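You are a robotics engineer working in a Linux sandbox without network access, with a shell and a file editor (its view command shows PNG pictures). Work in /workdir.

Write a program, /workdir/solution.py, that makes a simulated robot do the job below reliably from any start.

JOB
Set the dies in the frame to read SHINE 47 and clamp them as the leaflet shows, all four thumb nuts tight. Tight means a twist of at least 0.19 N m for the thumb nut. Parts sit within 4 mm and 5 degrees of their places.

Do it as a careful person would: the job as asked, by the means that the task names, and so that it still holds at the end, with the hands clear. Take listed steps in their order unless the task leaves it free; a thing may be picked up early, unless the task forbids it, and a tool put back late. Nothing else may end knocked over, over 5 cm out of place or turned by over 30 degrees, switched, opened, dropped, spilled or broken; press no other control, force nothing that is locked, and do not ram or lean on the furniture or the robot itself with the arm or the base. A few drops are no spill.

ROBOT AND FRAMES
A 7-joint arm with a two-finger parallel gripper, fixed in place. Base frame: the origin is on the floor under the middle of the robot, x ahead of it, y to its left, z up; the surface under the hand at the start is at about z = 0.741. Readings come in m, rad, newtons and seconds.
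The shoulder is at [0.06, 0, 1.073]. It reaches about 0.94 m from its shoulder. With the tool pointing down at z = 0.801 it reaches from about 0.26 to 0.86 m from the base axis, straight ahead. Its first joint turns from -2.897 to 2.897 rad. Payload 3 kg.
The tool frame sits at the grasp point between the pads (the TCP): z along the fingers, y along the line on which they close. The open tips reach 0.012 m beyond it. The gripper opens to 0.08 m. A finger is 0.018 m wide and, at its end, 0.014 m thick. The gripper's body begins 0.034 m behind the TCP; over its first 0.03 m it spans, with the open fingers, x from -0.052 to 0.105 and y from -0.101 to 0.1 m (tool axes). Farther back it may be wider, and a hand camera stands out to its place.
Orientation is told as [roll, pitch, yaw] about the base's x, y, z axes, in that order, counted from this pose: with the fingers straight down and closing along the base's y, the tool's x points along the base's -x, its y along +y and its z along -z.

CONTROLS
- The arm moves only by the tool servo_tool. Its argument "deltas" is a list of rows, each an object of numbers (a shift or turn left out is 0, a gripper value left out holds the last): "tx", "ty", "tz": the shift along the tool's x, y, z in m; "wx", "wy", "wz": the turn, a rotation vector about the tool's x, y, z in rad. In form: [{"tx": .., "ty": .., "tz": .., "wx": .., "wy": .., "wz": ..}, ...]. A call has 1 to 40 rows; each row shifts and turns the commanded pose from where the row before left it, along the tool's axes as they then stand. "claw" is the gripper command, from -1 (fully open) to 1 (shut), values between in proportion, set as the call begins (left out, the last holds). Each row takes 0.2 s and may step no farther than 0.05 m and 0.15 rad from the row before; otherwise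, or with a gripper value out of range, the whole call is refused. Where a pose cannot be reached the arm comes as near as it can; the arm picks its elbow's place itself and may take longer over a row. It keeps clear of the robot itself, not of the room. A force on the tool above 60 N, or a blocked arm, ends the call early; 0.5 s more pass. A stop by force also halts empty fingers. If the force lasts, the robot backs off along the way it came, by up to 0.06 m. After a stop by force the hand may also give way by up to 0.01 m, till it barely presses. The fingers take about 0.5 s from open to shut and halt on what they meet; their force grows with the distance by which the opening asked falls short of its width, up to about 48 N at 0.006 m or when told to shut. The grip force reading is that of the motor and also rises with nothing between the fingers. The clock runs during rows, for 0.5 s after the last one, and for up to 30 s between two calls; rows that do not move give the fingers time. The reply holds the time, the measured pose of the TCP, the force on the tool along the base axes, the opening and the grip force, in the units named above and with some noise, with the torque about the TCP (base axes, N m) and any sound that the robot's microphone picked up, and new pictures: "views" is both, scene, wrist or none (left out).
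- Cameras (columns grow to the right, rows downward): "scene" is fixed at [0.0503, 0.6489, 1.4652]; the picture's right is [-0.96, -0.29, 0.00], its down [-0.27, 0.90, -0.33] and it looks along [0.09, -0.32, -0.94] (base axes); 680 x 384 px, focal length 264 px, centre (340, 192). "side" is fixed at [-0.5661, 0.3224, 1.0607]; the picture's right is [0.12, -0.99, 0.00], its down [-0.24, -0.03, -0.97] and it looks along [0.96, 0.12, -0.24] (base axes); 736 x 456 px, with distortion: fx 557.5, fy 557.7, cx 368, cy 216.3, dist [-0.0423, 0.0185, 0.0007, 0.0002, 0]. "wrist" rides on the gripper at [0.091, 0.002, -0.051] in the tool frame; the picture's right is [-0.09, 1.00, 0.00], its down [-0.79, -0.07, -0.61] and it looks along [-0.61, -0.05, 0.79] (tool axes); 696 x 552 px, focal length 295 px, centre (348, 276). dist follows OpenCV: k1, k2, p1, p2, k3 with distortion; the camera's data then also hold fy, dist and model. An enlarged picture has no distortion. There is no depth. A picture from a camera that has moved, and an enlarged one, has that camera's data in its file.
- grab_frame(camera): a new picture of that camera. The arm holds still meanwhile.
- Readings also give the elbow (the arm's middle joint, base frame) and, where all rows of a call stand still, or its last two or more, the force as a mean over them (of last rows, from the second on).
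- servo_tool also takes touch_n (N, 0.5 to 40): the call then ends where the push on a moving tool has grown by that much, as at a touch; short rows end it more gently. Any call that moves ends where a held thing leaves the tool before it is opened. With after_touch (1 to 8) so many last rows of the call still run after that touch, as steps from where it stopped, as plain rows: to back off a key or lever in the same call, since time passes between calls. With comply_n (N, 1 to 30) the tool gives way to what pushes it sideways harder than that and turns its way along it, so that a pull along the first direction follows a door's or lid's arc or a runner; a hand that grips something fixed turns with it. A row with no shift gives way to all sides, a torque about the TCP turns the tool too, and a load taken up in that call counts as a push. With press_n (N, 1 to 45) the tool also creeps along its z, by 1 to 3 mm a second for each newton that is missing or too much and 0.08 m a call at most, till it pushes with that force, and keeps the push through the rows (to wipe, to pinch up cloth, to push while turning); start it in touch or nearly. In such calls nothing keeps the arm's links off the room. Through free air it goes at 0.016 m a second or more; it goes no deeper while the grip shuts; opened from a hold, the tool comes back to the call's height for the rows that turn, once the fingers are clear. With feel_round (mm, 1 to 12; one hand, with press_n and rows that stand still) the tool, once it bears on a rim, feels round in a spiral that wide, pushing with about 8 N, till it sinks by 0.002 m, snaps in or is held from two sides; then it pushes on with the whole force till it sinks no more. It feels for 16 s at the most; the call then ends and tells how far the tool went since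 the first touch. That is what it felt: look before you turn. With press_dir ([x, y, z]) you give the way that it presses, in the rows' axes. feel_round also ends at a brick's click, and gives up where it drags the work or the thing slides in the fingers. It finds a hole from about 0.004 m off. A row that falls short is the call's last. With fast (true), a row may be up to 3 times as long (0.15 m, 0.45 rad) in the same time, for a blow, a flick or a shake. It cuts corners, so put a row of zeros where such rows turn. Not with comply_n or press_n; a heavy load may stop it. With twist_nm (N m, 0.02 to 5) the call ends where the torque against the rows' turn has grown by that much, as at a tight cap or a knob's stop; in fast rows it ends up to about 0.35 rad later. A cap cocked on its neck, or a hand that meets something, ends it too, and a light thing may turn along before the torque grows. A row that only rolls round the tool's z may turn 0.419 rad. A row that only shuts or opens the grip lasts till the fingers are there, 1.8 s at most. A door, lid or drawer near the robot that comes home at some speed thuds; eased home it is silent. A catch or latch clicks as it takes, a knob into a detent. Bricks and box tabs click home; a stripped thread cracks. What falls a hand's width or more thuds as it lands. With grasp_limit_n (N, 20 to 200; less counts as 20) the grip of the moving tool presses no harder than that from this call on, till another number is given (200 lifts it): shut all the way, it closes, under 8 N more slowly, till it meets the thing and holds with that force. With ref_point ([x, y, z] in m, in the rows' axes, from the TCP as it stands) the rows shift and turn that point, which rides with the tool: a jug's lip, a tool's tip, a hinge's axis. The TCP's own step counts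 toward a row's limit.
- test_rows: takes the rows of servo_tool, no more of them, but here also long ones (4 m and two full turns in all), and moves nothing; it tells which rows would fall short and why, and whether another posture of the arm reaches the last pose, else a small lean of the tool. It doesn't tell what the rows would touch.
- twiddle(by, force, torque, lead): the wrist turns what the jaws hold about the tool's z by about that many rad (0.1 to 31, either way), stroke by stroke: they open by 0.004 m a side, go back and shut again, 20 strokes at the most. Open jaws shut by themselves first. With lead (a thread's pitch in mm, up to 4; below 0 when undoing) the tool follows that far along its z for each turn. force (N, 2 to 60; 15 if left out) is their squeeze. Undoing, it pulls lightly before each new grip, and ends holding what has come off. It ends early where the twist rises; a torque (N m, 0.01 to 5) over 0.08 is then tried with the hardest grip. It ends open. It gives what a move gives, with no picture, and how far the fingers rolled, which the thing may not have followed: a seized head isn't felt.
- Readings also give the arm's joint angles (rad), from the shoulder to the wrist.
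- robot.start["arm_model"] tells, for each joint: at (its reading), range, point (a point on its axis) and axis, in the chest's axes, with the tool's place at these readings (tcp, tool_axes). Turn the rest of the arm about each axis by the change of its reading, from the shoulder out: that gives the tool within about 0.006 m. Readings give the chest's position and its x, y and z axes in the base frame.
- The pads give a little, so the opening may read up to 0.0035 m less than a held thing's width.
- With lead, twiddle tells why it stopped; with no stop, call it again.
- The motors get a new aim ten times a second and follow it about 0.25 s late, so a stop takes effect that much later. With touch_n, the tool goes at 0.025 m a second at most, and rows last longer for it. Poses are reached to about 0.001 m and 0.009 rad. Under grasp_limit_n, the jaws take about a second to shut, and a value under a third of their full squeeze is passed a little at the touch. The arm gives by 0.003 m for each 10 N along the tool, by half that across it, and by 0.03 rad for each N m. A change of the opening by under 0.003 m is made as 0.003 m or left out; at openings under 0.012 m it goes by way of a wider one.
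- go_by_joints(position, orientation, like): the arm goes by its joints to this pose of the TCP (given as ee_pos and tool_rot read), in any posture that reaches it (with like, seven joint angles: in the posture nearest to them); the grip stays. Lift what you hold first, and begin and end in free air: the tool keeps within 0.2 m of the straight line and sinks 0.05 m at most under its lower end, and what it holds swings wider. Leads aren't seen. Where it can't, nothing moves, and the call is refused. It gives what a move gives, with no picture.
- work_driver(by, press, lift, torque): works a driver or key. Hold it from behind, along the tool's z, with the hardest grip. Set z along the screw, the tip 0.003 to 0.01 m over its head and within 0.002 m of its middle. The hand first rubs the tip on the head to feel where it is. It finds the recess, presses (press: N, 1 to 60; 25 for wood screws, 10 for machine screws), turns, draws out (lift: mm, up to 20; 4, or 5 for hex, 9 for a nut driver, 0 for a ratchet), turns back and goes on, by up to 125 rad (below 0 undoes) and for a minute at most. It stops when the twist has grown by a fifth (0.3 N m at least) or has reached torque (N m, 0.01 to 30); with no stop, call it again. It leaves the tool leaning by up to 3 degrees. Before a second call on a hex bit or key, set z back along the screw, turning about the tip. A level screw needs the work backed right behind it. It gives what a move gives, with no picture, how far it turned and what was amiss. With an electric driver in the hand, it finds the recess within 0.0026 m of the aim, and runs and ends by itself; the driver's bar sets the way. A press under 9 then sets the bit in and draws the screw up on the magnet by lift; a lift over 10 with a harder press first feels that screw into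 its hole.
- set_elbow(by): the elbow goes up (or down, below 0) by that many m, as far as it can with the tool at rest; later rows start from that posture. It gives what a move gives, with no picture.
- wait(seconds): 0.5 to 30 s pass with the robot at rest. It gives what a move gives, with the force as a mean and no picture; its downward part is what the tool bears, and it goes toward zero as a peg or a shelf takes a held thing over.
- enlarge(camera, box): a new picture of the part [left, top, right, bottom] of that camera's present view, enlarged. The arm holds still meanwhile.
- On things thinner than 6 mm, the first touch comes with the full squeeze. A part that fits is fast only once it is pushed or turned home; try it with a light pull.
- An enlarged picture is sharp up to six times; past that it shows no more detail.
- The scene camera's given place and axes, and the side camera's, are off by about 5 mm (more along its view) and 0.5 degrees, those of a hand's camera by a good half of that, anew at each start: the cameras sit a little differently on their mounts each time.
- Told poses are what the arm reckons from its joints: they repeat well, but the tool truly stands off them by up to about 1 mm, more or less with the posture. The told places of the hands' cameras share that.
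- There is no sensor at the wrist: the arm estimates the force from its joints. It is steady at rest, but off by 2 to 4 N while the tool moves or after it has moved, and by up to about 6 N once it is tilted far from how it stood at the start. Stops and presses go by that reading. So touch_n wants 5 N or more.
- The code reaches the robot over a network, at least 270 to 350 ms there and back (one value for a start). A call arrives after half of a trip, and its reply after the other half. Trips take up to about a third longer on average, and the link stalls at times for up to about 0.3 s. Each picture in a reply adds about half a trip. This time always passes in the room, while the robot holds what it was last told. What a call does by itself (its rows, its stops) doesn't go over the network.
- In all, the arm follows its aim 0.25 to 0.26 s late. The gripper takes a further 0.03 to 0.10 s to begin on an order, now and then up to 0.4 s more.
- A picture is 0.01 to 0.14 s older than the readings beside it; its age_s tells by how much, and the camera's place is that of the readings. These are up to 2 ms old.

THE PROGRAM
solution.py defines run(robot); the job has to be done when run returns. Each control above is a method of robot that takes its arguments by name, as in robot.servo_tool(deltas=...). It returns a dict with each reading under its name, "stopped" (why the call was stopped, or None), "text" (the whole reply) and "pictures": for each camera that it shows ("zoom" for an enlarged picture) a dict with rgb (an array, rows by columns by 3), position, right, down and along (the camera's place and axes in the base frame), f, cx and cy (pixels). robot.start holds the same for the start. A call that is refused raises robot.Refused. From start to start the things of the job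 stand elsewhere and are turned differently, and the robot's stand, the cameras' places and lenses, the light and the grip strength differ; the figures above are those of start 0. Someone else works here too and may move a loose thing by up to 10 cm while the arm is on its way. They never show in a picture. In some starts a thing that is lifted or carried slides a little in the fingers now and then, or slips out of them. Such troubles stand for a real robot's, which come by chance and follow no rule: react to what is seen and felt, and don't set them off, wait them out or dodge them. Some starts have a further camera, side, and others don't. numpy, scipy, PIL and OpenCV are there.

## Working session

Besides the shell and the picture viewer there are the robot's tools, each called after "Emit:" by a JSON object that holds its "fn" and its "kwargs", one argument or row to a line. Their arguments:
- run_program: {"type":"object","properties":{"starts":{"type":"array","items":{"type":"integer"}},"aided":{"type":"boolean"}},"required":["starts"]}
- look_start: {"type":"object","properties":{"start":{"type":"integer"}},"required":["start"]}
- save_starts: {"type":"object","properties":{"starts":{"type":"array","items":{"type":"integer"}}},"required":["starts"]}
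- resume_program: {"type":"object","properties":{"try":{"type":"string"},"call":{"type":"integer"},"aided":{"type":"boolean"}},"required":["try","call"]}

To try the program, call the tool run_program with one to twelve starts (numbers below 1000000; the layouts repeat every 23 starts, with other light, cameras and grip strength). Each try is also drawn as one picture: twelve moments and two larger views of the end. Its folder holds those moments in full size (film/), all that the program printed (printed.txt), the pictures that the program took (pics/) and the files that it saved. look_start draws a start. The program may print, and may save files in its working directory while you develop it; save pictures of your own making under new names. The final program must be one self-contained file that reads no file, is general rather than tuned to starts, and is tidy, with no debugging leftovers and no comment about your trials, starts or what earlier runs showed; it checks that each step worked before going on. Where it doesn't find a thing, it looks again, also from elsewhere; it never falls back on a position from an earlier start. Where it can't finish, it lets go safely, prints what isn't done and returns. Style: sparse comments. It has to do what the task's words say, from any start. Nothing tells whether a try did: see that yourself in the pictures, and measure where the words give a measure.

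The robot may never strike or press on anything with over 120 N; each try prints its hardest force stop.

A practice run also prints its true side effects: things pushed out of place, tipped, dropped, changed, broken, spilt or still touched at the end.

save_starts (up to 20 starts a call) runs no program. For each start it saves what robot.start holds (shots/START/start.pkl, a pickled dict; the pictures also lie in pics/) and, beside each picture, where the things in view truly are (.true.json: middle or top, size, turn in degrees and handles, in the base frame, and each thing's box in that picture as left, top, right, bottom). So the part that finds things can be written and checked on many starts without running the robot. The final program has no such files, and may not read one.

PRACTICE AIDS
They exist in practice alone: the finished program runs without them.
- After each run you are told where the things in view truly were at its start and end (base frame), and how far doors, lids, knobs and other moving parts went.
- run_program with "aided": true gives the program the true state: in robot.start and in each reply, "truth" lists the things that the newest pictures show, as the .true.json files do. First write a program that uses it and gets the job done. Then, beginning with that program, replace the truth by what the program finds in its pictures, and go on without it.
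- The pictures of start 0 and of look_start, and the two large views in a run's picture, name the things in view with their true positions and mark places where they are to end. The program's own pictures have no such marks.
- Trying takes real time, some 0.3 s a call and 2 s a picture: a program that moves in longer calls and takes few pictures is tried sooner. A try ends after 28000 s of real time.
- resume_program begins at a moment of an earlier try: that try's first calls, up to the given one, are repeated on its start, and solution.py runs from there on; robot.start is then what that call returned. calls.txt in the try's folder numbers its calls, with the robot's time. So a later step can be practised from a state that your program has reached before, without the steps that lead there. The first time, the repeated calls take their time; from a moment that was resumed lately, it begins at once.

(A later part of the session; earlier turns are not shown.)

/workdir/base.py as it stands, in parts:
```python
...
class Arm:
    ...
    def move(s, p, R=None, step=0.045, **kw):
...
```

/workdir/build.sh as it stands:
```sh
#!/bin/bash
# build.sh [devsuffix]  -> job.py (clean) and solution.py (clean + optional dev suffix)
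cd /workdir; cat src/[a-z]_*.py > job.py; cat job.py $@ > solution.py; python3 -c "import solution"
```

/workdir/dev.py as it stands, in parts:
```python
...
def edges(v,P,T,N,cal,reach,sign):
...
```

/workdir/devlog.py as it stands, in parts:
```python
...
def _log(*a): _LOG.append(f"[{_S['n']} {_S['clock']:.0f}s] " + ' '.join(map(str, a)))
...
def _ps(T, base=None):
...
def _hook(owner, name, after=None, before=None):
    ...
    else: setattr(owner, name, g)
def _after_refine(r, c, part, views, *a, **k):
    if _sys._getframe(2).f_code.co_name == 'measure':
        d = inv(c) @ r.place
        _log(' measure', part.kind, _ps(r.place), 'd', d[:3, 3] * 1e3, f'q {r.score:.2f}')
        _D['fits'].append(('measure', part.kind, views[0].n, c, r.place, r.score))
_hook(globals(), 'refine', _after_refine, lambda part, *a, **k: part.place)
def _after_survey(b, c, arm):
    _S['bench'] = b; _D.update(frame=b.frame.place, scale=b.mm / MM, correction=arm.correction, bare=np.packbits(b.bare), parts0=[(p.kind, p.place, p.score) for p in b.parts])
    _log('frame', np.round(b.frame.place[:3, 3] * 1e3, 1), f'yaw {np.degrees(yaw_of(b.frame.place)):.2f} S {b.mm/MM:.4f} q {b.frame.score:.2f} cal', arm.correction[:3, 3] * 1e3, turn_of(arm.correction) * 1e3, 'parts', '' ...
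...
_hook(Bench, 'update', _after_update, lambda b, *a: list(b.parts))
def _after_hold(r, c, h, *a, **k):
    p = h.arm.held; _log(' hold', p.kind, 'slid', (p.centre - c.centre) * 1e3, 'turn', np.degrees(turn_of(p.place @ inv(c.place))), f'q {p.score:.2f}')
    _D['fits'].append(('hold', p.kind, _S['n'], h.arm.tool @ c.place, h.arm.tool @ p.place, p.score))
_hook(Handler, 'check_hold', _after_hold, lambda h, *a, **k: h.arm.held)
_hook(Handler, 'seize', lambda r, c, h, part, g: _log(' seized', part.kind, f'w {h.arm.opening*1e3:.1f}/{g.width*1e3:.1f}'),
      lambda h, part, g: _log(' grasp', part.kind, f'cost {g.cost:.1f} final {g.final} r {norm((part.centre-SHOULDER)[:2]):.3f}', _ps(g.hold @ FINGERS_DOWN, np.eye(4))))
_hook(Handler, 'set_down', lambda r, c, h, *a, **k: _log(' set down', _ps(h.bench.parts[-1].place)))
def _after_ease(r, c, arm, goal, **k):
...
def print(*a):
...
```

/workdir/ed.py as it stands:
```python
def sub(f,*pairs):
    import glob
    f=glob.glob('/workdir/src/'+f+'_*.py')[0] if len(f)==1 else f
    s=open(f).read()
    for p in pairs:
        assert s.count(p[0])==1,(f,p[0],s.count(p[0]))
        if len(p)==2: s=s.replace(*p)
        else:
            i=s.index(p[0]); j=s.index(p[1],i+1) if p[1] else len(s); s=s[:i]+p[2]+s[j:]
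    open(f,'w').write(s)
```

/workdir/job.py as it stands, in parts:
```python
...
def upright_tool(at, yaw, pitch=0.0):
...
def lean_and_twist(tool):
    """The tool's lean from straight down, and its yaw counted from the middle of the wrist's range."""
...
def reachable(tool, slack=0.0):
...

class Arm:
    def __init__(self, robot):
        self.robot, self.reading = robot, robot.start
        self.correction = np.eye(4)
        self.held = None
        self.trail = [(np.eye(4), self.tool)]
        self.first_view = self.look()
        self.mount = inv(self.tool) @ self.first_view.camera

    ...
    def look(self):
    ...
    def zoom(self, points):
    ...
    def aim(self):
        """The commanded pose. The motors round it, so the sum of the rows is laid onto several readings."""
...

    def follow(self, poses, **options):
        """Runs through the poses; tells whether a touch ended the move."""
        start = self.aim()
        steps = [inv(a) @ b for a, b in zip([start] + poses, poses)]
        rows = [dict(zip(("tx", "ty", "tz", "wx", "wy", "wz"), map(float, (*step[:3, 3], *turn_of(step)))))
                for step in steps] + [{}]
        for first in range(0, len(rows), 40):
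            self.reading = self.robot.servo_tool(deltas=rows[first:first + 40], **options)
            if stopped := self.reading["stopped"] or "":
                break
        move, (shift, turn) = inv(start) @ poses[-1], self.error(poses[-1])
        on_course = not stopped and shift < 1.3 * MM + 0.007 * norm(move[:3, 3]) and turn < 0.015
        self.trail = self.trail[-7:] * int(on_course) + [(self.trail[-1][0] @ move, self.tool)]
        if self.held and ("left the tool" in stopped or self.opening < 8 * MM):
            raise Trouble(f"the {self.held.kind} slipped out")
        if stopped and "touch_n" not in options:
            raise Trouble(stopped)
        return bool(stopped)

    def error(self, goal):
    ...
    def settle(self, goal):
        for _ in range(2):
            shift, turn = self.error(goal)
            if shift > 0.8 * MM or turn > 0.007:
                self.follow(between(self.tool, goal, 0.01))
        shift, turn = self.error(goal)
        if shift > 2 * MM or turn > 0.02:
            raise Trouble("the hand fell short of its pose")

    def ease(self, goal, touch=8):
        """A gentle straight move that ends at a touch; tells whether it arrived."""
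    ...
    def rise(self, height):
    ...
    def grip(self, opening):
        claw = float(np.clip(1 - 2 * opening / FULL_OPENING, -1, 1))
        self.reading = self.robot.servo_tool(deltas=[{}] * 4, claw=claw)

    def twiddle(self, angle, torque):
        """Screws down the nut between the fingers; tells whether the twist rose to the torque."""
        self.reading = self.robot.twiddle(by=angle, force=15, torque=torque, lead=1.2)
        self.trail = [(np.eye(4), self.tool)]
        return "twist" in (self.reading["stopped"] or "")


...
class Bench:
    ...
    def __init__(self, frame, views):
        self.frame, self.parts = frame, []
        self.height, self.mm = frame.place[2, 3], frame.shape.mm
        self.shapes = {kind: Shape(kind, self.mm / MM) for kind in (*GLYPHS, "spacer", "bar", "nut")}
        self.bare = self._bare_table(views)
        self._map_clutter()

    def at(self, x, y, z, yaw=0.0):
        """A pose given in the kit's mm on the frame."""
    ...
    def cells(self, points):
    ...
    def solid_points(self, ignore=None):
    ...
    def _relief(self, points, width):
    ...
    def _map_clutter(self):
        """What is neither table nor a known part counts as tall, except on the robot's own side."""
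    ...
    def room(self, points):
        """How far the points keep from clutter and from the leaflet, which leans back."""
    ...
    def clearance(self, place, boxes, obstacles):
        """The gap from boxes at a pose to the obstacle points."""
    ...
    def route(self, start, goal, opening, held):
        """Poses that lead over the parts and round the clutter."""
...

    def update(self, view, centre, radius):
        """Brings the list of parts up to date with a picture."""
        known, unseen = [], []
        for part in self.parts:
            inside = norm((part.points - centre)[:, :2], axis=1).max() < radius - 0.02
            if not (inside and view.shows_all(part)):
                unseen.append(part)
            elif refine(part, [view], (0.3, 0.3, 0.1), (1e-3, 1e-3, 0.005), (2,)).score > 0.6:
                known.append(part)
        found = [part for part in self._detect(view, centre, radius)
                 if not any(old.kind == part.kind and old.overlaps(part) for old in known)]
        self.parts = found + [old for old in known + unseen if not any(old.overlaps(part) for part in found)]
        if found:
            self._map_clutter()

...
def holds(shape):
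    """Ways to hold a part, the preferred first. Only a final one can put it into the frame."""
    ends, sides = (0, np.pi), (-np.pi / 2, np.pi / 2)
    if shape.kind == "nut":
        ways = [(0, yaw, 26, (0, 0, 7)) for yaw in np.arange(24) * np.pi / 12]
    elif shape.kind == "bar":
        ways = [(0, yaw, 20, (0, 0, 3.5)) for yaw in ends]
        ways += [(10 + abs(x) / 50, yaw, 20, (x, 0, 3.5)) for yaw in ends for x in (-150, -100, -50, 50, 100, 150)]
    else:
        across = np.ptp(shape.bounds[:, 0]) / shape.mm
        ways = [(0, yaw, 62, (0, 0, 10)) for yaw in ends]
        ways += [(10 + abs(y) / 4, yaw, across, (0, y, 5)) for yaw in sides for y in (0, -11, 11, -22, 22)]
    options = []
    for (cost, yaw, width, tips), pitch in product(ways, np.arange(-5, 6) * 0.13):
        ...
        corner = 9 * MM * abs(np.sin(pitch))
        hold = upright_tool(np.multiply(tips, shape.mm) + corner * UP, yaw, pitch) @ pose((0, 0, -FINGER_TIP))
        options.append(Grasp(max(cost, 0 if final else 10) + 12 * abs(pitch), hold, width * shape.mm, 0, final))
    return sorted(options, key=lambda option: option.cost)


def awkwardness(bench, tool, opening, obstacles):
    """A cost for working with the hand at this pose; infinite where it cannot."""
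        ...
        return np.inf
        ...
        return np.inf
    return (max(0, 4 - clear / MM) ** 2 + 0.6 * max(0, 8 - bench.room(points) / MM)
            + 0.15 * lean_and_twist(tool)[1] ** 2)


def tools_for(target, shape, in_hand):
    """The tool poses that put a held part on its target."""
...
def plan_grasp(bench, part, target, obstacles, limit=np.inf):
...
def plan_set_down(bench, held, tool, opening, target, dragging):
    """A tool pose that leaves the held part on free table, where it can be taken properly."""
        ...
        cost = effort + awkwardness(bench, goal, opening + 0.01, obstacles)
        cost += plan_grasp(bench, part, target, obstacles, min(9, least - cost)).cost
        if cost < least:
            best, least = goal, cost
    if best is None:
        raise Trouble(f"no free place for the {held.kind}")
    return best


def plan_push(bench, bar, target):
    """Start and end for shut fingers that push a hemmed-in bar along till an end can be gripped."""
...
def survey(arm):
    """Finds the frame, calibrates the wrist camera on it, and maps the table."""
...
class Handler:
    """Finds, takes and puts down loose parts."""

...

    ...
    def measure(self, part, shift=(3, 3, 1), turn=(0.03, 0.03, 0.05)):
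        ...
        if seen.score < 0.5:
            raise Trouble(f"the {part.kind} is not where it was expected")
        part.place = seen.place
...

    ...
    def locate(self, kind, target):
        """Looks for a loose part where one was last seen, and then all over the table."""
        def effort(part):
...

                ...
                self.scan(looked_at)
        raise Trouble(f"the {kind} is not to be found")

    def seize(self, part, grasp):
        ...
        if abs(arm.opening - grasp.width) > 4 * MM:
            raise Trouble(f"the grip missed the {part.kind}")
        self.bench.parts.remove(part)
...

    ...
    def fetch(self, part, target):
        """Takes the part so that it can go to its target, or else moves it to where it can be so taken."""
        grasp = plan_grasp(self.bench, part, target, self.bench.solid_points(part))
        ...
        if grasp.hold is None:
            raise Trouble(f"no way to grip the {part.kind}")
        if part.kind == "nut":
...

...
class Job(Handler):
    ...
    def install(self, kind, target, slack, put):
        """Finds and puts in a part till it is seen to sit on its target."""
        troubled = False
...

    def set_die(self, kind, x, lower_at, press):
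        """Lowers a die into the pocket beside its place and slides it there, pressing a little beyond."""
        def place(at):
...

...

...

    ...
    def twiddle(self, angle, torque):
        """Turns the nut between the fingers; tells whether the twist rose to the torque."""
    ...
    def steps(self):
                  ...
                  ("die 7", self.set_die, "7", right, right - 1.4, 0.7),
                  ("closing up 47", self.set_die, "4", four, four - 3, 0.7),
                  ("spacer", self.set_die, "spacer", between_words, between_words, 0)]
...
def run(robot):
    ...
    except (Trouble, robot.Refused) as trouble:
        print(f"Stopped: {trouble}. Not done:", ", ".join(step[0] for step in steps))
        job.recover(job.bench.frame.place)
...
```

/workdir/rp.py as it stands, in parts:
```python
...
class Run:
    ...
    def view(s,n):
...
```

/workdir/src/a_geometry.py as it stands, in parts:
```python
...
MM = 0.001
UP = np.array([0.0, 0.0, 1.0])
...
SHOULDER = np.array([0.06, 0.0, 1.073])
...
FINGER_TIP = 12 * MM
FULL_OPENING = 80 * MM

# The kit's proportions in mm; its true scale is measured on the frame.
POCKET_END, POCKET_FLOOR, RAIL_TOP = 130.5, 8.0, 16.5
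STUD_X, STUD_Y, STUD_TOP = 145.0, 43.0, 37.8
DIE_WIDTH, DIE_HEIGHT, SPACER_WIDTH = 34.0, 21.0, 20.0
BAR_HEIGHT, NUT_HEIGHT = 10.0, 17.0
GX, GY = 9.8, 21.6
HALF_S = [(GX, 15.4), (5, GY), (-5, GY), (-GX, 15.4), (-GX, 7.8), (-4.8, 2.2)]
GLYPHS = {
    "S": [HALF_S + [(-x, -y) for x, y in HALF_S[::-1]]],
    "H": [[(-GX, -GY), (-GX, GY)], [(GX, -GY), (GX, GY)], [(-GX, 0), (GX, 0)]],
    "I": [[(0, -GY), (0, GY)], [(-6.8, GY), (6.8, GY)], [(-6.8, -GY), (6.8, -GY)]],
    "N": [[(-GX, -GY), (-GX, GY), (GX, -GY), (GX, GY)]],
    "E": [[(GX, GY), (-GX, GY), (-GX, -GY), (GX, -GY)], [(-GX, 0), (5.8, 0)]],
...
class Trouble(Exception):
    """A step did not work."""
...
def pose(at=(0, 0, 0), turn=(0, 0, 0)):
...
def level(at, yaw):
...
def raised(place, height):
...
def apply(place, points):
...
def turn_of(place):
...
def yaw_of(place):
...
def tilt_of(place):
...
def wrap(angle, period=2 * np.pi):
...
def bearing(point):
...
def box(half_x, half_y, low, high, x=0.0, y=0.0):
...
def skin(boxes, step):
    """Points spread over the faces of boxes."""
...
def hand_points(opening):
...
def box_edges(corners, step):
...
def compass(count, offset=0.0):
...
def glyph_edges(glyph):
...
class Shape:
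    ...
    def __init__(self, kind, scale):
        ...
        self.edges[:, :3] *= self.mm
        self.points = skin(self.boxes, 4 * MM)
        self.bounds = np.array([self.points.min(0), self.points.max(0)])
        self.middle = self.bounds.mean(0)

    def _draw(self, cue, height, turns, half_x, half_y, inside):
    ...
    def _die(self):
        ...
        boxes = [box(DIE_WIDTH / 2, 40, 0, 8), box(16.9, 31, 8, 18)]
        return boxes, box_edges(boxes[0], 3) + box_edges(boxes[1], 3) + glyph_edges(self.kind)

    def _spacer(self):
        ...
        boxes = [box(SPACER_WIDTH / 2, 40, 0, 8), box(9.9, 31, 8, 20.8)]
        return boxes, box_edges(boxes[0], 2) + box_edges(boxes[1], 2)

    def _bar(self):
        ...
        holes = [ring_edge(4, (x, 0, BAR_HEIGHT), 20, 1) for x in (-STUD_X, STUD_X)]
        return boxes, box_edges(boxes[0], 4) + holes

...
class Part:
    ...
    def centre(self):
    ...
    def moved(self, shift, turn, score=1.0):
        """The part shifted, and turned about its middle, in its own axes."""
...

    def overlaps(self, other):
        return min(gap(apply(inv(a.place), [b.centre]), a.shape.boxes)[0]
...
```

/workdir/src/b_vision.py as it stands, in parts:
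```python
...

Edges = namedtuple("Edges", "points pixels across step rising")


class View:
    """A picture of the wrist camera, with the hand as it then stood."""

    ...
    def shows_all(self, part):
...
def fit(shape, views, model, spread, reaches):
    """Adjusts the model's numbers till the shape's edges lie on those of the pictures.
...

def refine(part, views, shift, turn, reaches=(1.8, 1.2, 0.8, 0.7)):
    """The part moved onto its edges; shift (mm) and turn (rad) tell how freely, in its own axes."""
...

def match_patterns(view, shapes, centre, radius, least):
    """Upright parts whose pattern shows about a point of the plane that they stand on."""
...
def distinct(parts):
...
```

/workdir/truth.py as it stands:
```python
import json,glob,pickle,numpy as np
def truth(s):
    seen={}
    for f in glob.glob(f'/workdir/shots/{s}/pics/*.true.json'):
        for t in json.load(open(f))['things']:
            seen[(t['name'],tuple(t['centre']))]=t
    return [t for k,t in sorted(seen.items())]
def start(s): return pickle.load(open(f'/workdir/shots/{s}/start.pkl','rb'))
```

```bash
cd /workdir && cat > /tmp/e1.py <<'EOF'
import sys; sys.path.insert(0,'/workdir')
from ed import sub
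sub('a',
("        self.points = skin(self.boxes, 4 * MM)\n","        self.points = np.vstack([skin(self.boxes, 4 * MM), self.edges[::4, :3]])\n"),
("        self.middle = self.bounds.mean(0)\n","        self.middle = self.bounds.mean(0) * UP\n"),
("        return boxes, box_edges(boxes[0], 3) + box_edges(boxes[1], 3) + glyph_edges(self.kind)",
 "        return boxes, box_edges(box(DIE_WIDTH / 2, 40, 0.6, 8), 3) + box_edges(boxes[1], 3) + glyph_edges(self.kind)"),
("        return boxes, box_edges(boxes[0], 2) + box_edges(boxes[1], 2)",
 "        return boxes, box_edges(box(SPACER_WIDTH / 2, 40, 0.6, 8), 2) + box_edges(boxes[1], 2)"),
("    def overlaps(self, other):","""    def distance(self, other):
        return norm(self.points - other.points, axis=1).max()

    def overlaps(self, other):"""))
sub('b',
("def refine(part, views, shift, turn, reaches=(1.8, 1.2, 0.8, 0.7)):","def match_patterns",'''def refine(part, view, shift, turn, reaches):
    """The part moved onto its edges; shift (mm) and turn (rad) tell how freely, in its own axes."""
    def model(values):
        return [inv(view.camera) @ part.moved(values[:3], values[3:]).place]

    values, score = fit(part.shape, [view], model, [*np.multiply(shift, MM), *turn], reaches)
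    return part.moved(values[:3], values[3:], score)


def best_fit(guesses, view, shift, turn, reaches=(1.8, 1.2, 0.8, 0.7)):
    return max((refine(guess, view, shift, turn, reaches) for guess in guesses), key=lambda part: part.score)


def likelier(usual, unusual, apart):
    """The usual pose of a part, unless one well apart from it fits clearly better."""
    return unusual if unusual.distance(usual) > apart and unusual.score > usual.score + 0.06 else usual


'''))
sub('c',
('''    def follow(self, poses, **options):
        """Runs through the poses; tells whether a touch ended the move."""
''','''    def follow(self, poses, opening=None, **options):
        if opening is not None:
            options["claw"] = claw_for(opening)
'''),
("""            raise Trouble(stopped)
        return bool(stopped)
""","""            raise Trouble(stopped)
"""),
("""        claw = float(np.clip(1 - 2 * opening / FULL_OPENING, -1, 1))
        self.reading = self.robot.servo_tool(deltas=[{}] * 4, claw=claw)
""","""        self.reading = self.robot.servo_tool(deltas=[{}] * 4, claw=claw_for(opening))
"""),
("class Arm:","""def claw_for(opening):
    return float(np.clip(1 - 2 * opening / FULL_OPENING, -1, 1))


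class Arm:"""))
sub('d',
("    def update(self, view, centre, radius):",None,'''    def fitted(self, part, view, shift, reaches):
        """The part fitted to a picture. It lies flat, unless it is seen to lean on another."""
        reach = part.shape.bounds + np.array([[-1], [1]]) * (5 * MM, 5 * MM, 0.1)
        others = [other for other in (self.frame, *self.parts) if other.kind != part.kind or not other.overlaps(part)]
        view.screens = [other for other in others if other.fixed or norm(other.centre - part.centre) < 0.12]
        base = part.centre - part.shape.middle
        for ledge in self.height + np.array([0, POCKET_FLOOR, RAIL_TOP]) * self.mm:
            if abs(base[2] - ledge) < 3 * MM:
                base[2] = ledge
        flat = refine(Part(part.shape, level(base, yaw_of(part.place))), view, shift, (0, 0, 0.05), reaches)
        if self.clearance(flat.place, reach[None], np.vstack([other.points for other in others])) > 0:
            return flat
        turn = (0.02, 0.05, 0.05) if part.kind == "bar" else (0.1, 0.1, 0.05)
        guesses = [part, *(flat.moved(3 * MM * UP, way * turn) for way in compass(4))]
        return likelier(flat, best_fit(guesses, view, (3, 3, 4), turn, reaches), 3.5 * MM)

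    def update(self, view, centre, radius):
        """Brings the list of parts up to date with a picture."""
        known, unseen = [], []
        for part in self.parts:
            inside = norm((part.points - centre)[:, :2], axis=1).max() < radius - 0.02
            if not (part.fixed or inside and view.shows_all(part)):
                unseen.append(part)
            elif part.fixed or refine(part, view, (0.3, 0.3, 0.1), (0, 0, 0.005), (2,)).score > 0.6:
                known.append(part)
        found = distinct(self._detect(view, centre, radius, known))
        self.parts = found + known + [old for old in unseen if not any(map(old.overlaps, found))]
        if found:
            self._map_clutter()

    def _detect(self, view, centre, radius, known):
        ground, eye = np.array([*centre[:2], self.height]), view.camera[:3, 3]
        for kinds, likeness, agreement in ((GLYPHS, 0.74, 0.66), (["spacer"], 0.65, 0.5),
                                           (["bar"], 0.65, 0.7), (["nut"], 0.65, 0.62)):
            below = [self.frame] + [part for part in self.parts if part.kind not in kinds and part.fixed]
            support = self._relief(np.vstack([part.points for part in below]), 1)
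            for hit in distinct(match_patterns(view, [self.shapes[kind] for kind in kinds], ground, radius, likeness)):
                ray = eye - apply(hit.place, hit.shape.pattern_height * UP)
                hit.place = pose(ray / ray[2] * np.median(support[self.cells(hit.points)])) @ hit.place
                on_table = self.inland[self.cells(hit.centre)] > -0.045
                if on_table and view.shows_all(hit) and not any(map(hit.overlaps, known)):
                    part = self.fitted(hit, view, (5, 5, 0.5), (4, 3, 2, 1.5))
                    if part.score > agreement and not any(map(part.overlaps, known)):
                        yield Part(part.shape, part.place, hit.score)


'''))
sub('e',
("(0, yaw, 62, (0, 0, 10))","(0, yaw, 62, (0, 0, 11))"),
("+ 12 * abs(pitch)","+ 22 * abs(pitch)"),
("max(0, 4 - clear / MM) ** 2","max(0, 3 - clear / MM) ** 2"),
("""        cost += plan_grasp(bench, part, target, obstacles, min(9, least - cost)).cost
        if cost < least:
""","""        if cost < least:
            cost += plan_grasp(bench, part, target, obstacles, min(9, least - cost)).cost
        if cost < least:
"""))
EOF
python3 /tmp/e1.py; cat t2.py; cat t5.py
```

```text
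from job import *
import pickle,time,sys
from truth import truth,start
from base import rot_of
np.set_printoptions(suppress=True,precision=2,linewidth=200)
KIND={'letter s die':'S','letter h die':'H','letter i die':'I','letter n die':'N','letter e die':'E','letter f die':'F','figure four die':'4','figure seven die':'7','figure one die':'1','die spacer':'spacer','clamp bar':'bar','thumb nut':'nut'}
def tool_of(rd):
    T=np.eye(4); T[:3,:3]=rot_of(rd['tool_rot']); T[:3,3]=rd['ee_pos']; return T
def load(s):
    D=pickle.load(open(f'runs/008_start{s}/survey.pkl','rb')); st=start(s)
    v=View(st['pictures']['wrist'],tool_of(st),.08,np.eye(4)); M=inv(v.tool)@v.camera
    Vs=[];C=[];F=[]
    for az in (-20,5,30,55,80,105):
        v=View(D[az,'w'],np.eye(4),.08,np.eye(4)); v.tool=v.camera@inv(M); Vs.append(v)
        C.append(SHOULDER*[1,1,0]+[.55*np.cos(np.radians(az)),.55*np.sin(np.radians(az)),.741])
        F+=[fit_frame([v],p,sc,(14,10,7,5,3))[0] for p,sc in frame_candidates(v,C[-1])]
    f=max(F,key=lambda f:f.score)
    f,c=fit_frame(Vs,f.place,f.shape.mm/MM,(10,7,5,3),True)
    for v in Vs: v.camera=v.camera@c
    for c in C: c[2]=f.place[2,3]
    return Vs,C,f
if __name__=='__main__':
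  for s in (1,2,3,4,9,10,15,19,21,22):
    Vs,C,f=load(s); sc=f.shape.mm/MM
    groups=[[Shape(k,sc) for k in g] for g in (GLYPHS,['spacer'],['bar'],['nut'])]
    T=[(KIND[t['name']],np.array(t['centre'])) for t in truth(s) if t['name'] in KIND]
    best=[(0,0)]*len(T); false=[]; t0=time.time()
    for v,c in zip(Vs,C):
        for g in groups:
            for p in distinct(match_patterns(v,g,c,.42,.6)):
                q=refine(p,[v],(5,5,.5),(1e-3,1e-3,.1),(4,3,2))
                m=[i for i,(k,x) in enumerate(T) if k==p.kind and norm((x-p.centre)[:2])<.02]
                if m: best[m[0]]=max(best[m[0]],(p.score,q.score))
                else: false.append((p.score,q.score,p.kind,apply(inv(f.place),p.centre)[:2]))
    print(s,round(time.time()-t0,1),' '.join(f'{k[:2]}{b[0]*100:.0f}/{b[1]*100:.0f}' for (k,_),b in zip(T,best)))
    print('   false',len(false),' '.join(f'{k[:2]}:{a*100:.0f}/{b*100:.0f}{x}' for a,b,k,x in sorted(false,key=lambda e:-e[0])[:7]))
from t2 import *
for s in (1,2,3,4,9,10,15,19,21,22):
    Vs,C,f=load(s); b=Bench(f,Vs); t=time.time()
    for v,c in zip(Vs,C): b.update(v,c,.36)
    t1=time.time(); o=[]
    for p in sorted(b.parts,key=lambda p:p.kind):
        g=plan_grasp(b,p,b.at(0,0,8),b.solid_points(p))
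        o.append(f"{p.kind[:2]}:{g.cost:.0f}"+('' if g.final else f"!(r{norm((p.centre-SHOULDER)[:2]):.3f})"))
    print(s,len(b.parts),' '.join(o),round(t1-t,1),round(time.time()-t1,1))
```

```bash
cd /workdir && cat > src/g_job.py <<'EOF'
# ---------------------------------------------------------------- handling

class Handler:
    """Finds, takes and puts down loose parts."""

    def __init__(self, arm, bench):
        self.arm, self.bench = arm, bench

    def travel(self, goal, opening=None):
        arm = self.arm
        arm.follow(self.bench.route(arm.tool, goal, opening or arm.opening, arm.held), opening)
        if arm.error(goal)[0] > 0.012:
            raise Trouble("the hand fell short of its pose")

    def descend(self, goal, opening=None):
        """Brings the empty fingers down to a pose, gently on the last stretch."""
        if self.arm.error(goal)[0] > 0.06:
            self.travel(raised(goal, 0.035), opening)
        if self.arm.error(goal)[0] > 0.01:
            self.arm.settle(raised(goal, 0.02))
        if not self.arm.ease(goal):
            raise Trouble("the fingers met something on their way down")

    def view_from(self, point, distance=0.27):
        options = []
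        for turn, pitch in product((0, -0.5, 0.5, 1.0), (0.4, 0.25, 0.1, -0.05)):
            camera = upright_tool((0, 0, 0), bearing(point) + turn, pitch) @ self.arm.mount
            tool = pose(point - apply(camera, (0, -0.1 * distance, distance))) @ camera @ inv(self.arm.mount)
            crowding = max(0, 0.02 - self.bench.room(apply(tool, hand_points(FULL_OPENING))))
            options.append((abs(turn) - 2 * pitch + 100 * crowding + 100 * (not reachable(tool)), tool))
        return min(options, key=lambda option: option[0])[1]

    def scan(self, point):
        self.travel(self.view_from(point), FULL_OPENING)
        self.bench.update(self.arm.look(), point, 0.24)

    def measure(self, part, shift=(2, 2, 0.3)):
        """A close look at a part that is in view."""
        seen = self.bench.fitted(part, self.arm.zoom(part.points), shift)
        if seen.score < 0.5:
            raise Trouble(f"the {part.kind} is not where it was expected")
        part.place = seen.place
        return part

    def search_spots(self):
        grid = np.zeros_like(self.bench.bare)
        grid[::50, ::50] = True
        spots = self.bench.spots(grid & (self.bench.inland > -0.03))
        return sorted((spot for spot in spots if norm((spot - SHOULDER)[:2]) < 0.95),
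                      key=lambda spot: norm(spot - self.arm.tool[:3, 3]))

    def locate(self, kind, target):
        """Looks for a loose part where one was last seen, and then all over the table."""
        def effort(part):
            if norm(part.centre - target[:3, 3]) < 0.04:
                return -np.inf
            return min(30, plan_grasp(self.bench, part, target, self.bench.solid_points(part)).cost) - 60 * part.score

        spots, looked_at = self.search_spots(), None
        for _ in range(len(spots) + 10):
            part = min((p for p in self.bench.parts if p.kind == kind and not p.fixed), key=effort, default=None)
            if part and looked_at is not None and norm(part.centre - looked_at) < 0.04:
                try:
                    return self.measure(part)
                except Trouble:
                    self.bench.parts.remove(part)
            elif part or spots:
                looked_at = part.centre if part else spots.pop(0)
                self.scan(looked_at)
        raise Trouble(f"the {kind} is not to be found")

    def seize(self, part, grasp):
        arm, bench = self.arm, self.bench
        lookout, along = raised(part.place @ grasp.hold, 0.04), 2
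        if part.kind == "bar":
            # A bar's lengthwise place shows well only from over one of its ends.
            over_end = lookout @ pose((0.085, 0, 0))
            free = grasp.final and awkwardness(bench, over_end, grasp.opening, bench.solid_points()) < 5
            lookout, along = (over_end, 2) if free else (lookout, 0)
        self.travel(lookout, grasp.opening)
        self.descend(self.measure(part, (along, 2, 0.3)).place @ grasp.hold)
        arm.grip(0)
        if abs(arm.opening - grasp.width) > 4 * MM:
            raise Trouble(f"the grip missed the {part.kind}")
        bench.parts.remove(part)
        in_hand = inv(arm.tool) @ part.place
        arm.held = Part(part.shape, pose(in_hand[:3, 3] * (1, 0, 1), turn_of(inv(grasp.hold))))

    def let_go(self, rise=0.04):
        held, self.arm.held = self.arm.held, None
        if held:
            held = Part(held.shape, self.arm.tool @ held.place)
            self.bench.parts.append(held)
        self.arm.grip(self.arm.opening + 9 * MM)
        if rise:
            self.arm.rise(rise)
        return held

    def set_down(self, target):
        """Leaves the held part where it can be taken properly. A bar held off its middle is dragged there."""
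        arm = self.arm
        dragging = abs(arm.held.centre[0]) > 0.04
        goal = plan_set_down(self.bench, arm.held, arm.tool, arm.opening, target, dragging)
        if goal is None:
            arm.ease(raised(arm.tool, self.bench.height - apply(arm.tool, arm.held.points)[:, 2].min()))
        elif dragging:
            arm.ease(raised(goal, 0.5 * MM), touch=15)
        else:
            self.travel(raised(goal, 0.015))
            arm.ease(goal)
        self.let_go()

    def check_hold(self):
        """Measures the held part in the fingers; tells how far it has moved there."""
        held, tool = self.arm.held, self.arm.tool
        part, across = Part(held.shape, tool @ held.place), 1.0 * (abs(held.place[1, :3]) > 0.7)
        view, still = self.arm.zoom(part.points), (0, 0, 0)
        slide, tip = (0, 0.04) if part.kind == "bar" else (3, 0.12)
        part.score = refine(part, view, (0.3, 0.3, 0.3), still).score
        sunk = best_fit([part.moved(-drop * MM * UP, still) for drop in (1, 3, 6)], view, 0.3 * across + 2 * UP, still)
        tipped = best_fit([guess.moved(0, way * tip * across) for guess in (part, sunk) for way in range(-2, 3)],
                          view, np.where(across, 0.3, (slide, slide, 2)), tip * across)
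        seen = likelier(likelier(part, sunk, 1.5 * MM), tipped, 2 * MM)
        self.arm.held = Part(held.shape, inv(tool) @ seen.place)
        return seen.distance(part)

    def push(self, bar, target):
        start, end = plan_push(self.bench, bar, target)
        self.arm.grip(0)
        self.descend(start)
        self.arm.ease(end, touch=15)
        self.arm.rise(0.04)

    def fetch(self, part, target):
        """Takes the part so that it can go to its target, or else moves it to where it can be so taken."""
        grasp = plan_grasp(self.bench, part, target, self.bench.solid_points(part))
        if grasp.hold is None:
            if part.kind != "bar":
                raise Trouble(f"no way to grip the {part.kind}")
            self.push(part, target)
            return False
        if part.kind == "nut":
            spin = level((0, 0, 0), yaw_of(grasp.hold))
            part.place, grasp = part.place @ spin, grasp._replace(hold=inv(spin) @ grasp.hold)
        self.seize(part, grasp)
        if not grasp.final:
            self.set_down(target)
        return grasp.final

    def lower(self, target, height):
        """Carries the held part over its target and lowers it there, trying a little aside where it catches."""
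        arm, kind = self.arm, self.arm.held.kind
        tool = min(filter(reachable, tools_for(target, arm.held.shape, arm.held.place)),
                   key=lambda tool: abs(lean_and_twist(tool)[1]), default=None)
        if tool is None:
            raise Trouble(f"the {kind} is held the wrong way round")
        target = tool @ arm.held.place
        for nudge in (0 * UP, 0 * UP, *1.3 * MM * compass(4)):
            self.travel(raised(tool, height + 0.008))
            self.check_hold()
            tool = target @ pose(nudge) @ inv(arm.held.place)
            if np.isinf(awkwardness(self.bench, tool, arm.opening, self.bench.solid_points())):
                raise Trouble(f"the {kind} has slid too far in the fingers")
            arm.settle(raised(tool, height))
            # A bar that catches at one end tips in the fingers without being felt.
            if arm.ease(tool) and (kind != "bar" or self.check_hold() < 4 * MM):
                return
        raise Trouble(f"the {kind} caught on its way down")


# ---------------------------------------------------------------- the job

class Job(Handler):
    ATTEMPTS = 10

    @staticmethod
    def sits(part, target, slack):
        """Whether a part is on its target, within slack (mm) along the frame's axes."""
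        off = inv(target) @ part.place
        turn = max(tilt_of(off), 0 if part.kind == "nut" else abs(wrap(yaw_of(off), part.shape.period)))
        return (abs(off[:3, 3]) / MM < slack).all() and turn < {"bar": 0.016, "nut": 0.15}.get(part.kind, 0.05)

    def recover(self, target):
        if self.arm.held and self.arm.opening > 8 * MM:
            self.set_down(target)
        else:
            self.let_go()

    def persist(self, name, target, attempt):
        """Repeats an attempt till it tells of success, freeing the hand after any trouble."""
        troubled = False
        for _ in range(self.ATTEMPTS):
            try:
                if troubled:
                    self.recover(target)
                troubled = False
                if attempt():
                    return
            except Trouble as trouble:
                print(f"{name}: {trouble}; trying again")
                troubled = True
        raise Trouble(f"no success with the {name}")

    def install(self, kind, target, slack, put):
        """Finds and puts in a part till it is seen to sit on its target."""
        def attempt():
            part = self.locate(kind, target)
            if not self.sits(part, target, slack):
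                part = put(part)
            if part:
                part.fixed = self.sits(part, target, slack)
            return part and part.fixed

        self.persist(kind, target, attempt)

    def middle_of_gap(self, x):
        """The middle of the free stretch of the pocket about x."""
        taken = np.array([-POCKET_END, POCKET_END])
        for part in self.bench.parts:
            if part.fixed:
                taken = np.append(taken, apply(inv(self.bench.frame.place), part.points)[:, 0] / self.bench.mm)
        return (taken[taken < x].max() + taken[taken > x].min()) / 2

    def set_die(self, kind, x, press):
        """Lowers a die into the pocket beside its place and slides it there, pressing a little beyond."""
        def place(at):
            return self.bench.at(at, 0, POCKET_FLOOR + 0.4)

        def put(part):
            inside = self.sits(part, place(x), (8, 2, 2))
            if not self.fetch(part, place(x)):
                return None
            if not inside:
                self.lower(place(np.clip(self.middle_of_gap(x), x - 5, x + 5)), 0.024)
            off = inv(place(x + press)) @ self.arm.tool @ self.arm.held.place
            self.arm.ease(pose(-off[0, 3] * place(x)[:3, 0]) @ self.arm.aim(), touch=15)
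            return self.measure(self.let_go())

        for die in self.bench.parts:
            die.fixed &= die.kind != kind
        if kind == "spacer":
            x = self.middle_of_gap(x)
        self.install(kind, place(x), (1.5 if press else 2, 2, 2), put)

    def check_row(self):
        self.travel(self.view_from(self.bench.frame.centre), FULL_OPENING)
        view = self.arm.zoom(self.bench.frame.points)
        for part in [part for part in self.bench.parts if part.fixed]:
            seen = self.bench.fitted(part, view, (2, 2, 0.3))
            if seen.score < 0.45 or seen.distance(part) > 3 * MM:
                self.set_die(part.kind, *ROW[part.kind])

    def lay_bar(self, y):
        # The inner finger has to stay over the dies, so the bar slides down the last of the studs by itself.
        seat, on_studs = self.bench.at(0, y, RAIL_TOP), self.bench.at(0, y, POCKET_FLOOR + DIE_HEIGHT - 1)

        def put(part):
            if not self.fetch(part, on_studs):
                return None
            self.lower(on_studs, 0.016)
            bar = self.let_go(rise=0.08)
            bar.place = raised(bar.place, seat[2, 3] - bar.place[2, 3])
            return self.measure(bar, (0.5, 2, 0.3))

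        self.install("bar", seat, (4, 3, 3), put)

    def turn_nut(self, place, angle, torque):
        """Screws down the nut that stands at a place; tells whether its twist rose to the torque."""
        tips = place[:3, 3] + 8 * self.bench.mm * UP
        tool = upright_tool(tips, bearing(tips) + np.pi / 4) @ pose((0, 0, -FINGER_TIP))
        self.descend(tool, NUT_WIDTH * self.bench.mm + 0.012)
        return self.arm.twiddle(angle, torque)

    def fit_nut(self, x, y):
        seat, on_thread = self.bench.at(x, y, RAIL_TOP + BAR_HEIGHT), self.bench.at(x, y, STUD_TOP - 5)

        def put(nut):
            if self.sits(nut, on_thread, (4, 4, 9)):
                nut.place = on_thread
            elif self.fetch(nut, on_thread):
                self.lower(on_thread, 0.01)
                nut = self.let_go(rise=0)
            else:
                return None
            for _ in range(4):
                stopped = self.turn_nut(nut.place, 14, TIGHT)
                nut.place = raised(nut.place, max(seat[2, 3] - nut.place[2, 3], -14 / (2 * np.pi) * PITCH * MM))
                if stopped:
                    break
            self.arm.rise(0.04)
            return self.measure(nut, (0.5, 0.5, 3))

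        self.install("nut", seat, (3, 3, 1.5), put)

    def tighten(self, x, y):
        seat = self.bench.at(x, y, RAIL_TOP + BAR_HEIGHT)

        def attempt():
            tight = self.turn_nut(seat, 3, TIGHT)
            if tight:
                self.turn_nut(seat, 0.8, TIGHT_WITH_MARGIN)
            self.arm.rise(0.03)
            return tight

        self.persist("nut", seat, attempt)

    def withdraw(self):
        if self.arm.held:
            self.recover(self.bench.frame.place)
        self.let_go()
        self.travel(self.view_from(self.bench.frame.centre, 0.3))


# Each die's place along the pocket and the way it is pressed there. The slack is gathered about the spacer.
ROW = {kind: (-POCKET_END + (i + 0.5) * DIE_WIDTH, -0.9) for i, kind in enumerate("SHINE")}
ROW |= {kind: (POCKET_END - (i + 0.5) * DIE_WIDTH, 0.9) for i, kind in enumerate("74")}
ROW["spacer"] = ((ROW["E"][0] + ROW["4"][0]) / 2, 0)
STUDS = {"back left": (-STUD_X, STUD_Y), "back right": (STUD_X, STUD_Y),
         "front right": (STUD_X, -STUD_Y), "front left": (-STUD_X, -STUD_Y)}
STEPS = [*((f"setting {kind}", Job.set_die, kind, *ROW[kind]) for kind in "SHINE"),
         ("setting 4", Job.set_die, "4", ROW["4"][0] - 3.5, 0),
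         ("setting 7", Job.set_die, "7", *ROW["7"]),
         ("closing up 47", Job.set_die, "4", *ROW["4"]),
         ("setting the spacer", Job.set_die, "spacer", *ROW["spacer"]),
         ("checking the row", Job.check_row),
         ("laying the back bar", Job.lay_bar, STUD_Y),
         ("laying the front bar", Job.lay_bar, -STUD_Y),
         *((f"fitting the {name} nut", Job.fit_nut, *stud) for name, stud in STUDS.items()),
         *((f"tightening the {name} nut", Job.tighten, *stud) for name, stud in STUDS.items())]


def run(robot):
    arm, job, steps = Arm(robot), None, list(STEPS)
    try:
        job = Job(arm, survey(arm))
        while steps:
            name, action, *arguments = steps[0]
            action(job, *arguments)
            print("Done:", name)
            steps.pop(0)
    except (Trouble, robot.Refused) as trouble:
        print(f"Stopped: {trouble}. Not done:", ", ".join(step[0] for step in steps))
    for _ in range(3 if job else 0):
        try:
            job.withdraw()
            break
        except (Trouble, robot.Refused) as trouble:
            print(f"Withdrawing: {trouble}")
EOF
cat > /tmp/e2.py <<'EOF'
import sys; sys.path.insert(0,'/workdir')
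from ed import sub
sub('a',("BAR_HEIGHT, NUT_HEIGHT = 10.0, 17.0\n","BAR_HEIGHT, NUT_WIDTH, NUT_HEIGHT, PITCH = 10.0, 26.0, 17.0, 1.2\n"),
("FULL_OPENING = 80 * MM\n","FULL_OPENING = 80 * MM\nTIGHT, TIGHT_WITH_MARGIN = 0.21, 0.28\n"),
("        return boxes, box_edges(boxes[0], 4) + holes","        return boxes, box_edges(box(157.8, 9.8, 0.4, BAR_HEIGHT - 0.2), 4) + holes"))
sub('b',("def refine(part, view, shift, turn, reaches):","def refine(part, view, shift, turn, reaches=CLOSE):"),
("reaches=(1.8, 1.2, 0.8, 0.7)):","reaches=CLOSE):"),
('Edges = namedtuple("Edges", "points pixels across step rising")\n','Edges = namedtuple("Edges", "points pixels across step rising")\n\n# How far edges are sought (mm), round by round.\nWIDE, CLOSE = (4, 3, 2, 1.5), (1.8, 1.2, 0.8, 0.7)\n'))
sub('c',("        start = self.aim()\n","        start, gripped = self.aim(), self.opening\n"),
('self.opening < 8 * MM):','self.opening < gripped - 4 * MM):'),("lead=1.2","lead=PITCH"))
sub('d',("def fitted(self, part, view, shift, reaches):","def fitted(self, part, view, shift, reaches=CLOSE):"),("(5, 5, 0.5), (4, 3, 2, 1.5))","(5, 5, 0.5), WIDE)"),
("        self.frame, self.parts = frame, []\n","        self.frame, self.parts, frame.fixed = frame, [], True\n"))
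sub('e',("(0, yaw, 26, (0, 0, 7))","(0, yaw, NUT_WIDTH, (0, 0, 7))"),('''    if best is None:
        raise Trouble(f"no free place for the {held.kind}")
''',''))
sub('/workdir/devlog.py',("def _after_refine(","def _after_survey","""def _after_measure(r, c, b, part, view, shift, reaches=CLOSE):
    if reaches is CLOSE:
        d = inv(c) @ r.place
        _log(' measure', part.kind, _ps(r.place), 'd', d[:3, 3] * 1e3, f'q {r.score:.2f}', *_S['alt'])
        _D['fits'].append(('measure', part.kind, view.n, c, r.place, r.score))
        _D.setdefault('screens', {})[view.n] = [(p.kind, p.place, p.fixed) for p in view.screens]
def _before_measure(b, part, *a, **k):
    _S['alt'] = []; return part.place
_hook(Bench, 'fitted', _after_measure, _before_measure)
def _after_likelier(r, c, a, b, apart):
    d = inv(a.place) @ b.place
    _S['alt'].append(f"| {a.score:.2f}>{b.score:.2f} {(apply(d, a.shape.middle) - a.shape.middle)*1e3}{np.degrees(turn_of(d))}" + (' TAKEN' if r is b else ''))
_hook(globals(), 'likelier', _after_likelier)
"""),
("def _after_hold(","_hook(Handler, 'seize'","""def _after_hold(r, c, h, *a, **k):
    p = h.arm.held; _log(' hold', p.kind, f'moved {r*1e3:.1f}', *_S['alt'])
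    _D['fits'].append(('hold', p.kind, _S['n'], h.arm.tool @ c.place, h.arm.tool @ p.place, p.score))
def _before_hold(h):
    _S['alt'] = []; return h.arm.held
_hook(Handler, 'check_hold', _after_hold, _before_hold)
"""))
EOF
python3 /tmp/e2.py && ./build.sh devlog.py && python3 t5.py
```

```text
1 16 1:3 4:0 7:0 E:24!(r0.875) F:0 H:0 I:0 N:0 S:16!(r0.840) ba:0 ba:14!(r0.585) nu:0 nu:0 nu:0 nu:0 sp:0 7.2 1.7
2 16 1:0 4:0 7:0 E:0 F:0 H:19!(r0.842) I:0 N:0 S:0 ba:0 ba:3 nu:0 nu:13!(r0.796) nu:0 nu:0 sp:18!(r0.652) 6.6 1.2
3 16 1:0 4:0 7:0 E:0 F:0 H:0 I:0 N:0 S:0 ba:0 ba:0 nu:0 nu:0 nu:6 nu:0 sp:0 7.4 1.4
4 16 1:0 4:0 7:0 E:0 F:0 H:17 I:0 N:0 S:0 ba:0 ba:0 nu:0 nu:0 nu:0 nu:0 sp:0 5.2 1.5
9 16 1:0 4:13!(r0.749) 7:0 E:0 F:0 H:0 I:0 N:0 S:22!(r0.856) ba:0 ba:inf!(r0.533) nu:0 nu:3 nu:0 nu:16!(r0.668) sp:0 7.3 5.2
10 16 1:0 4:0 7:0 E:0 F:0 H:0 I:21!(r0.866) N:16!(r0.826) S:0 ba:0 ba:0 nu:0 nu:2 nu:7 nu:0 sp:0 5.3 1.6
15 17 1:3 1:0 4:0 7:0 E:16!(r0.833) F:0 H:10!(r0.632) I:0 N:2 S:0 ba:0 ba:0 nu:0 nu:0 nu:0 nu:2 sp:0 7.6 1.3
19 16 1:0 4:0 7:0 E:16!(r0.839) F:0 H:16!(r0.826) I:16!(r0.777) N:0 S:0 ba:0 ba:0 nu:0 nu:28!(r0.828) nu:18!(r0.841) nu:0 sp:0 6.4 1.6
21 13 1:0 4:0 7:0 F:0 H:0 I:0 N:0 S:0 nu:0 nu:0 nu:0 nu:0 sp:0 7.0 0.9
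22 16 1:0 4:13!(r0.802) 7:3 E:24!(r0.881) F:0 H:0 I:0 N:3 S:0 ba:0 ba:0 nu:0 nu:0 nu:0 nu:0 sp:0 6.3 1.3
```

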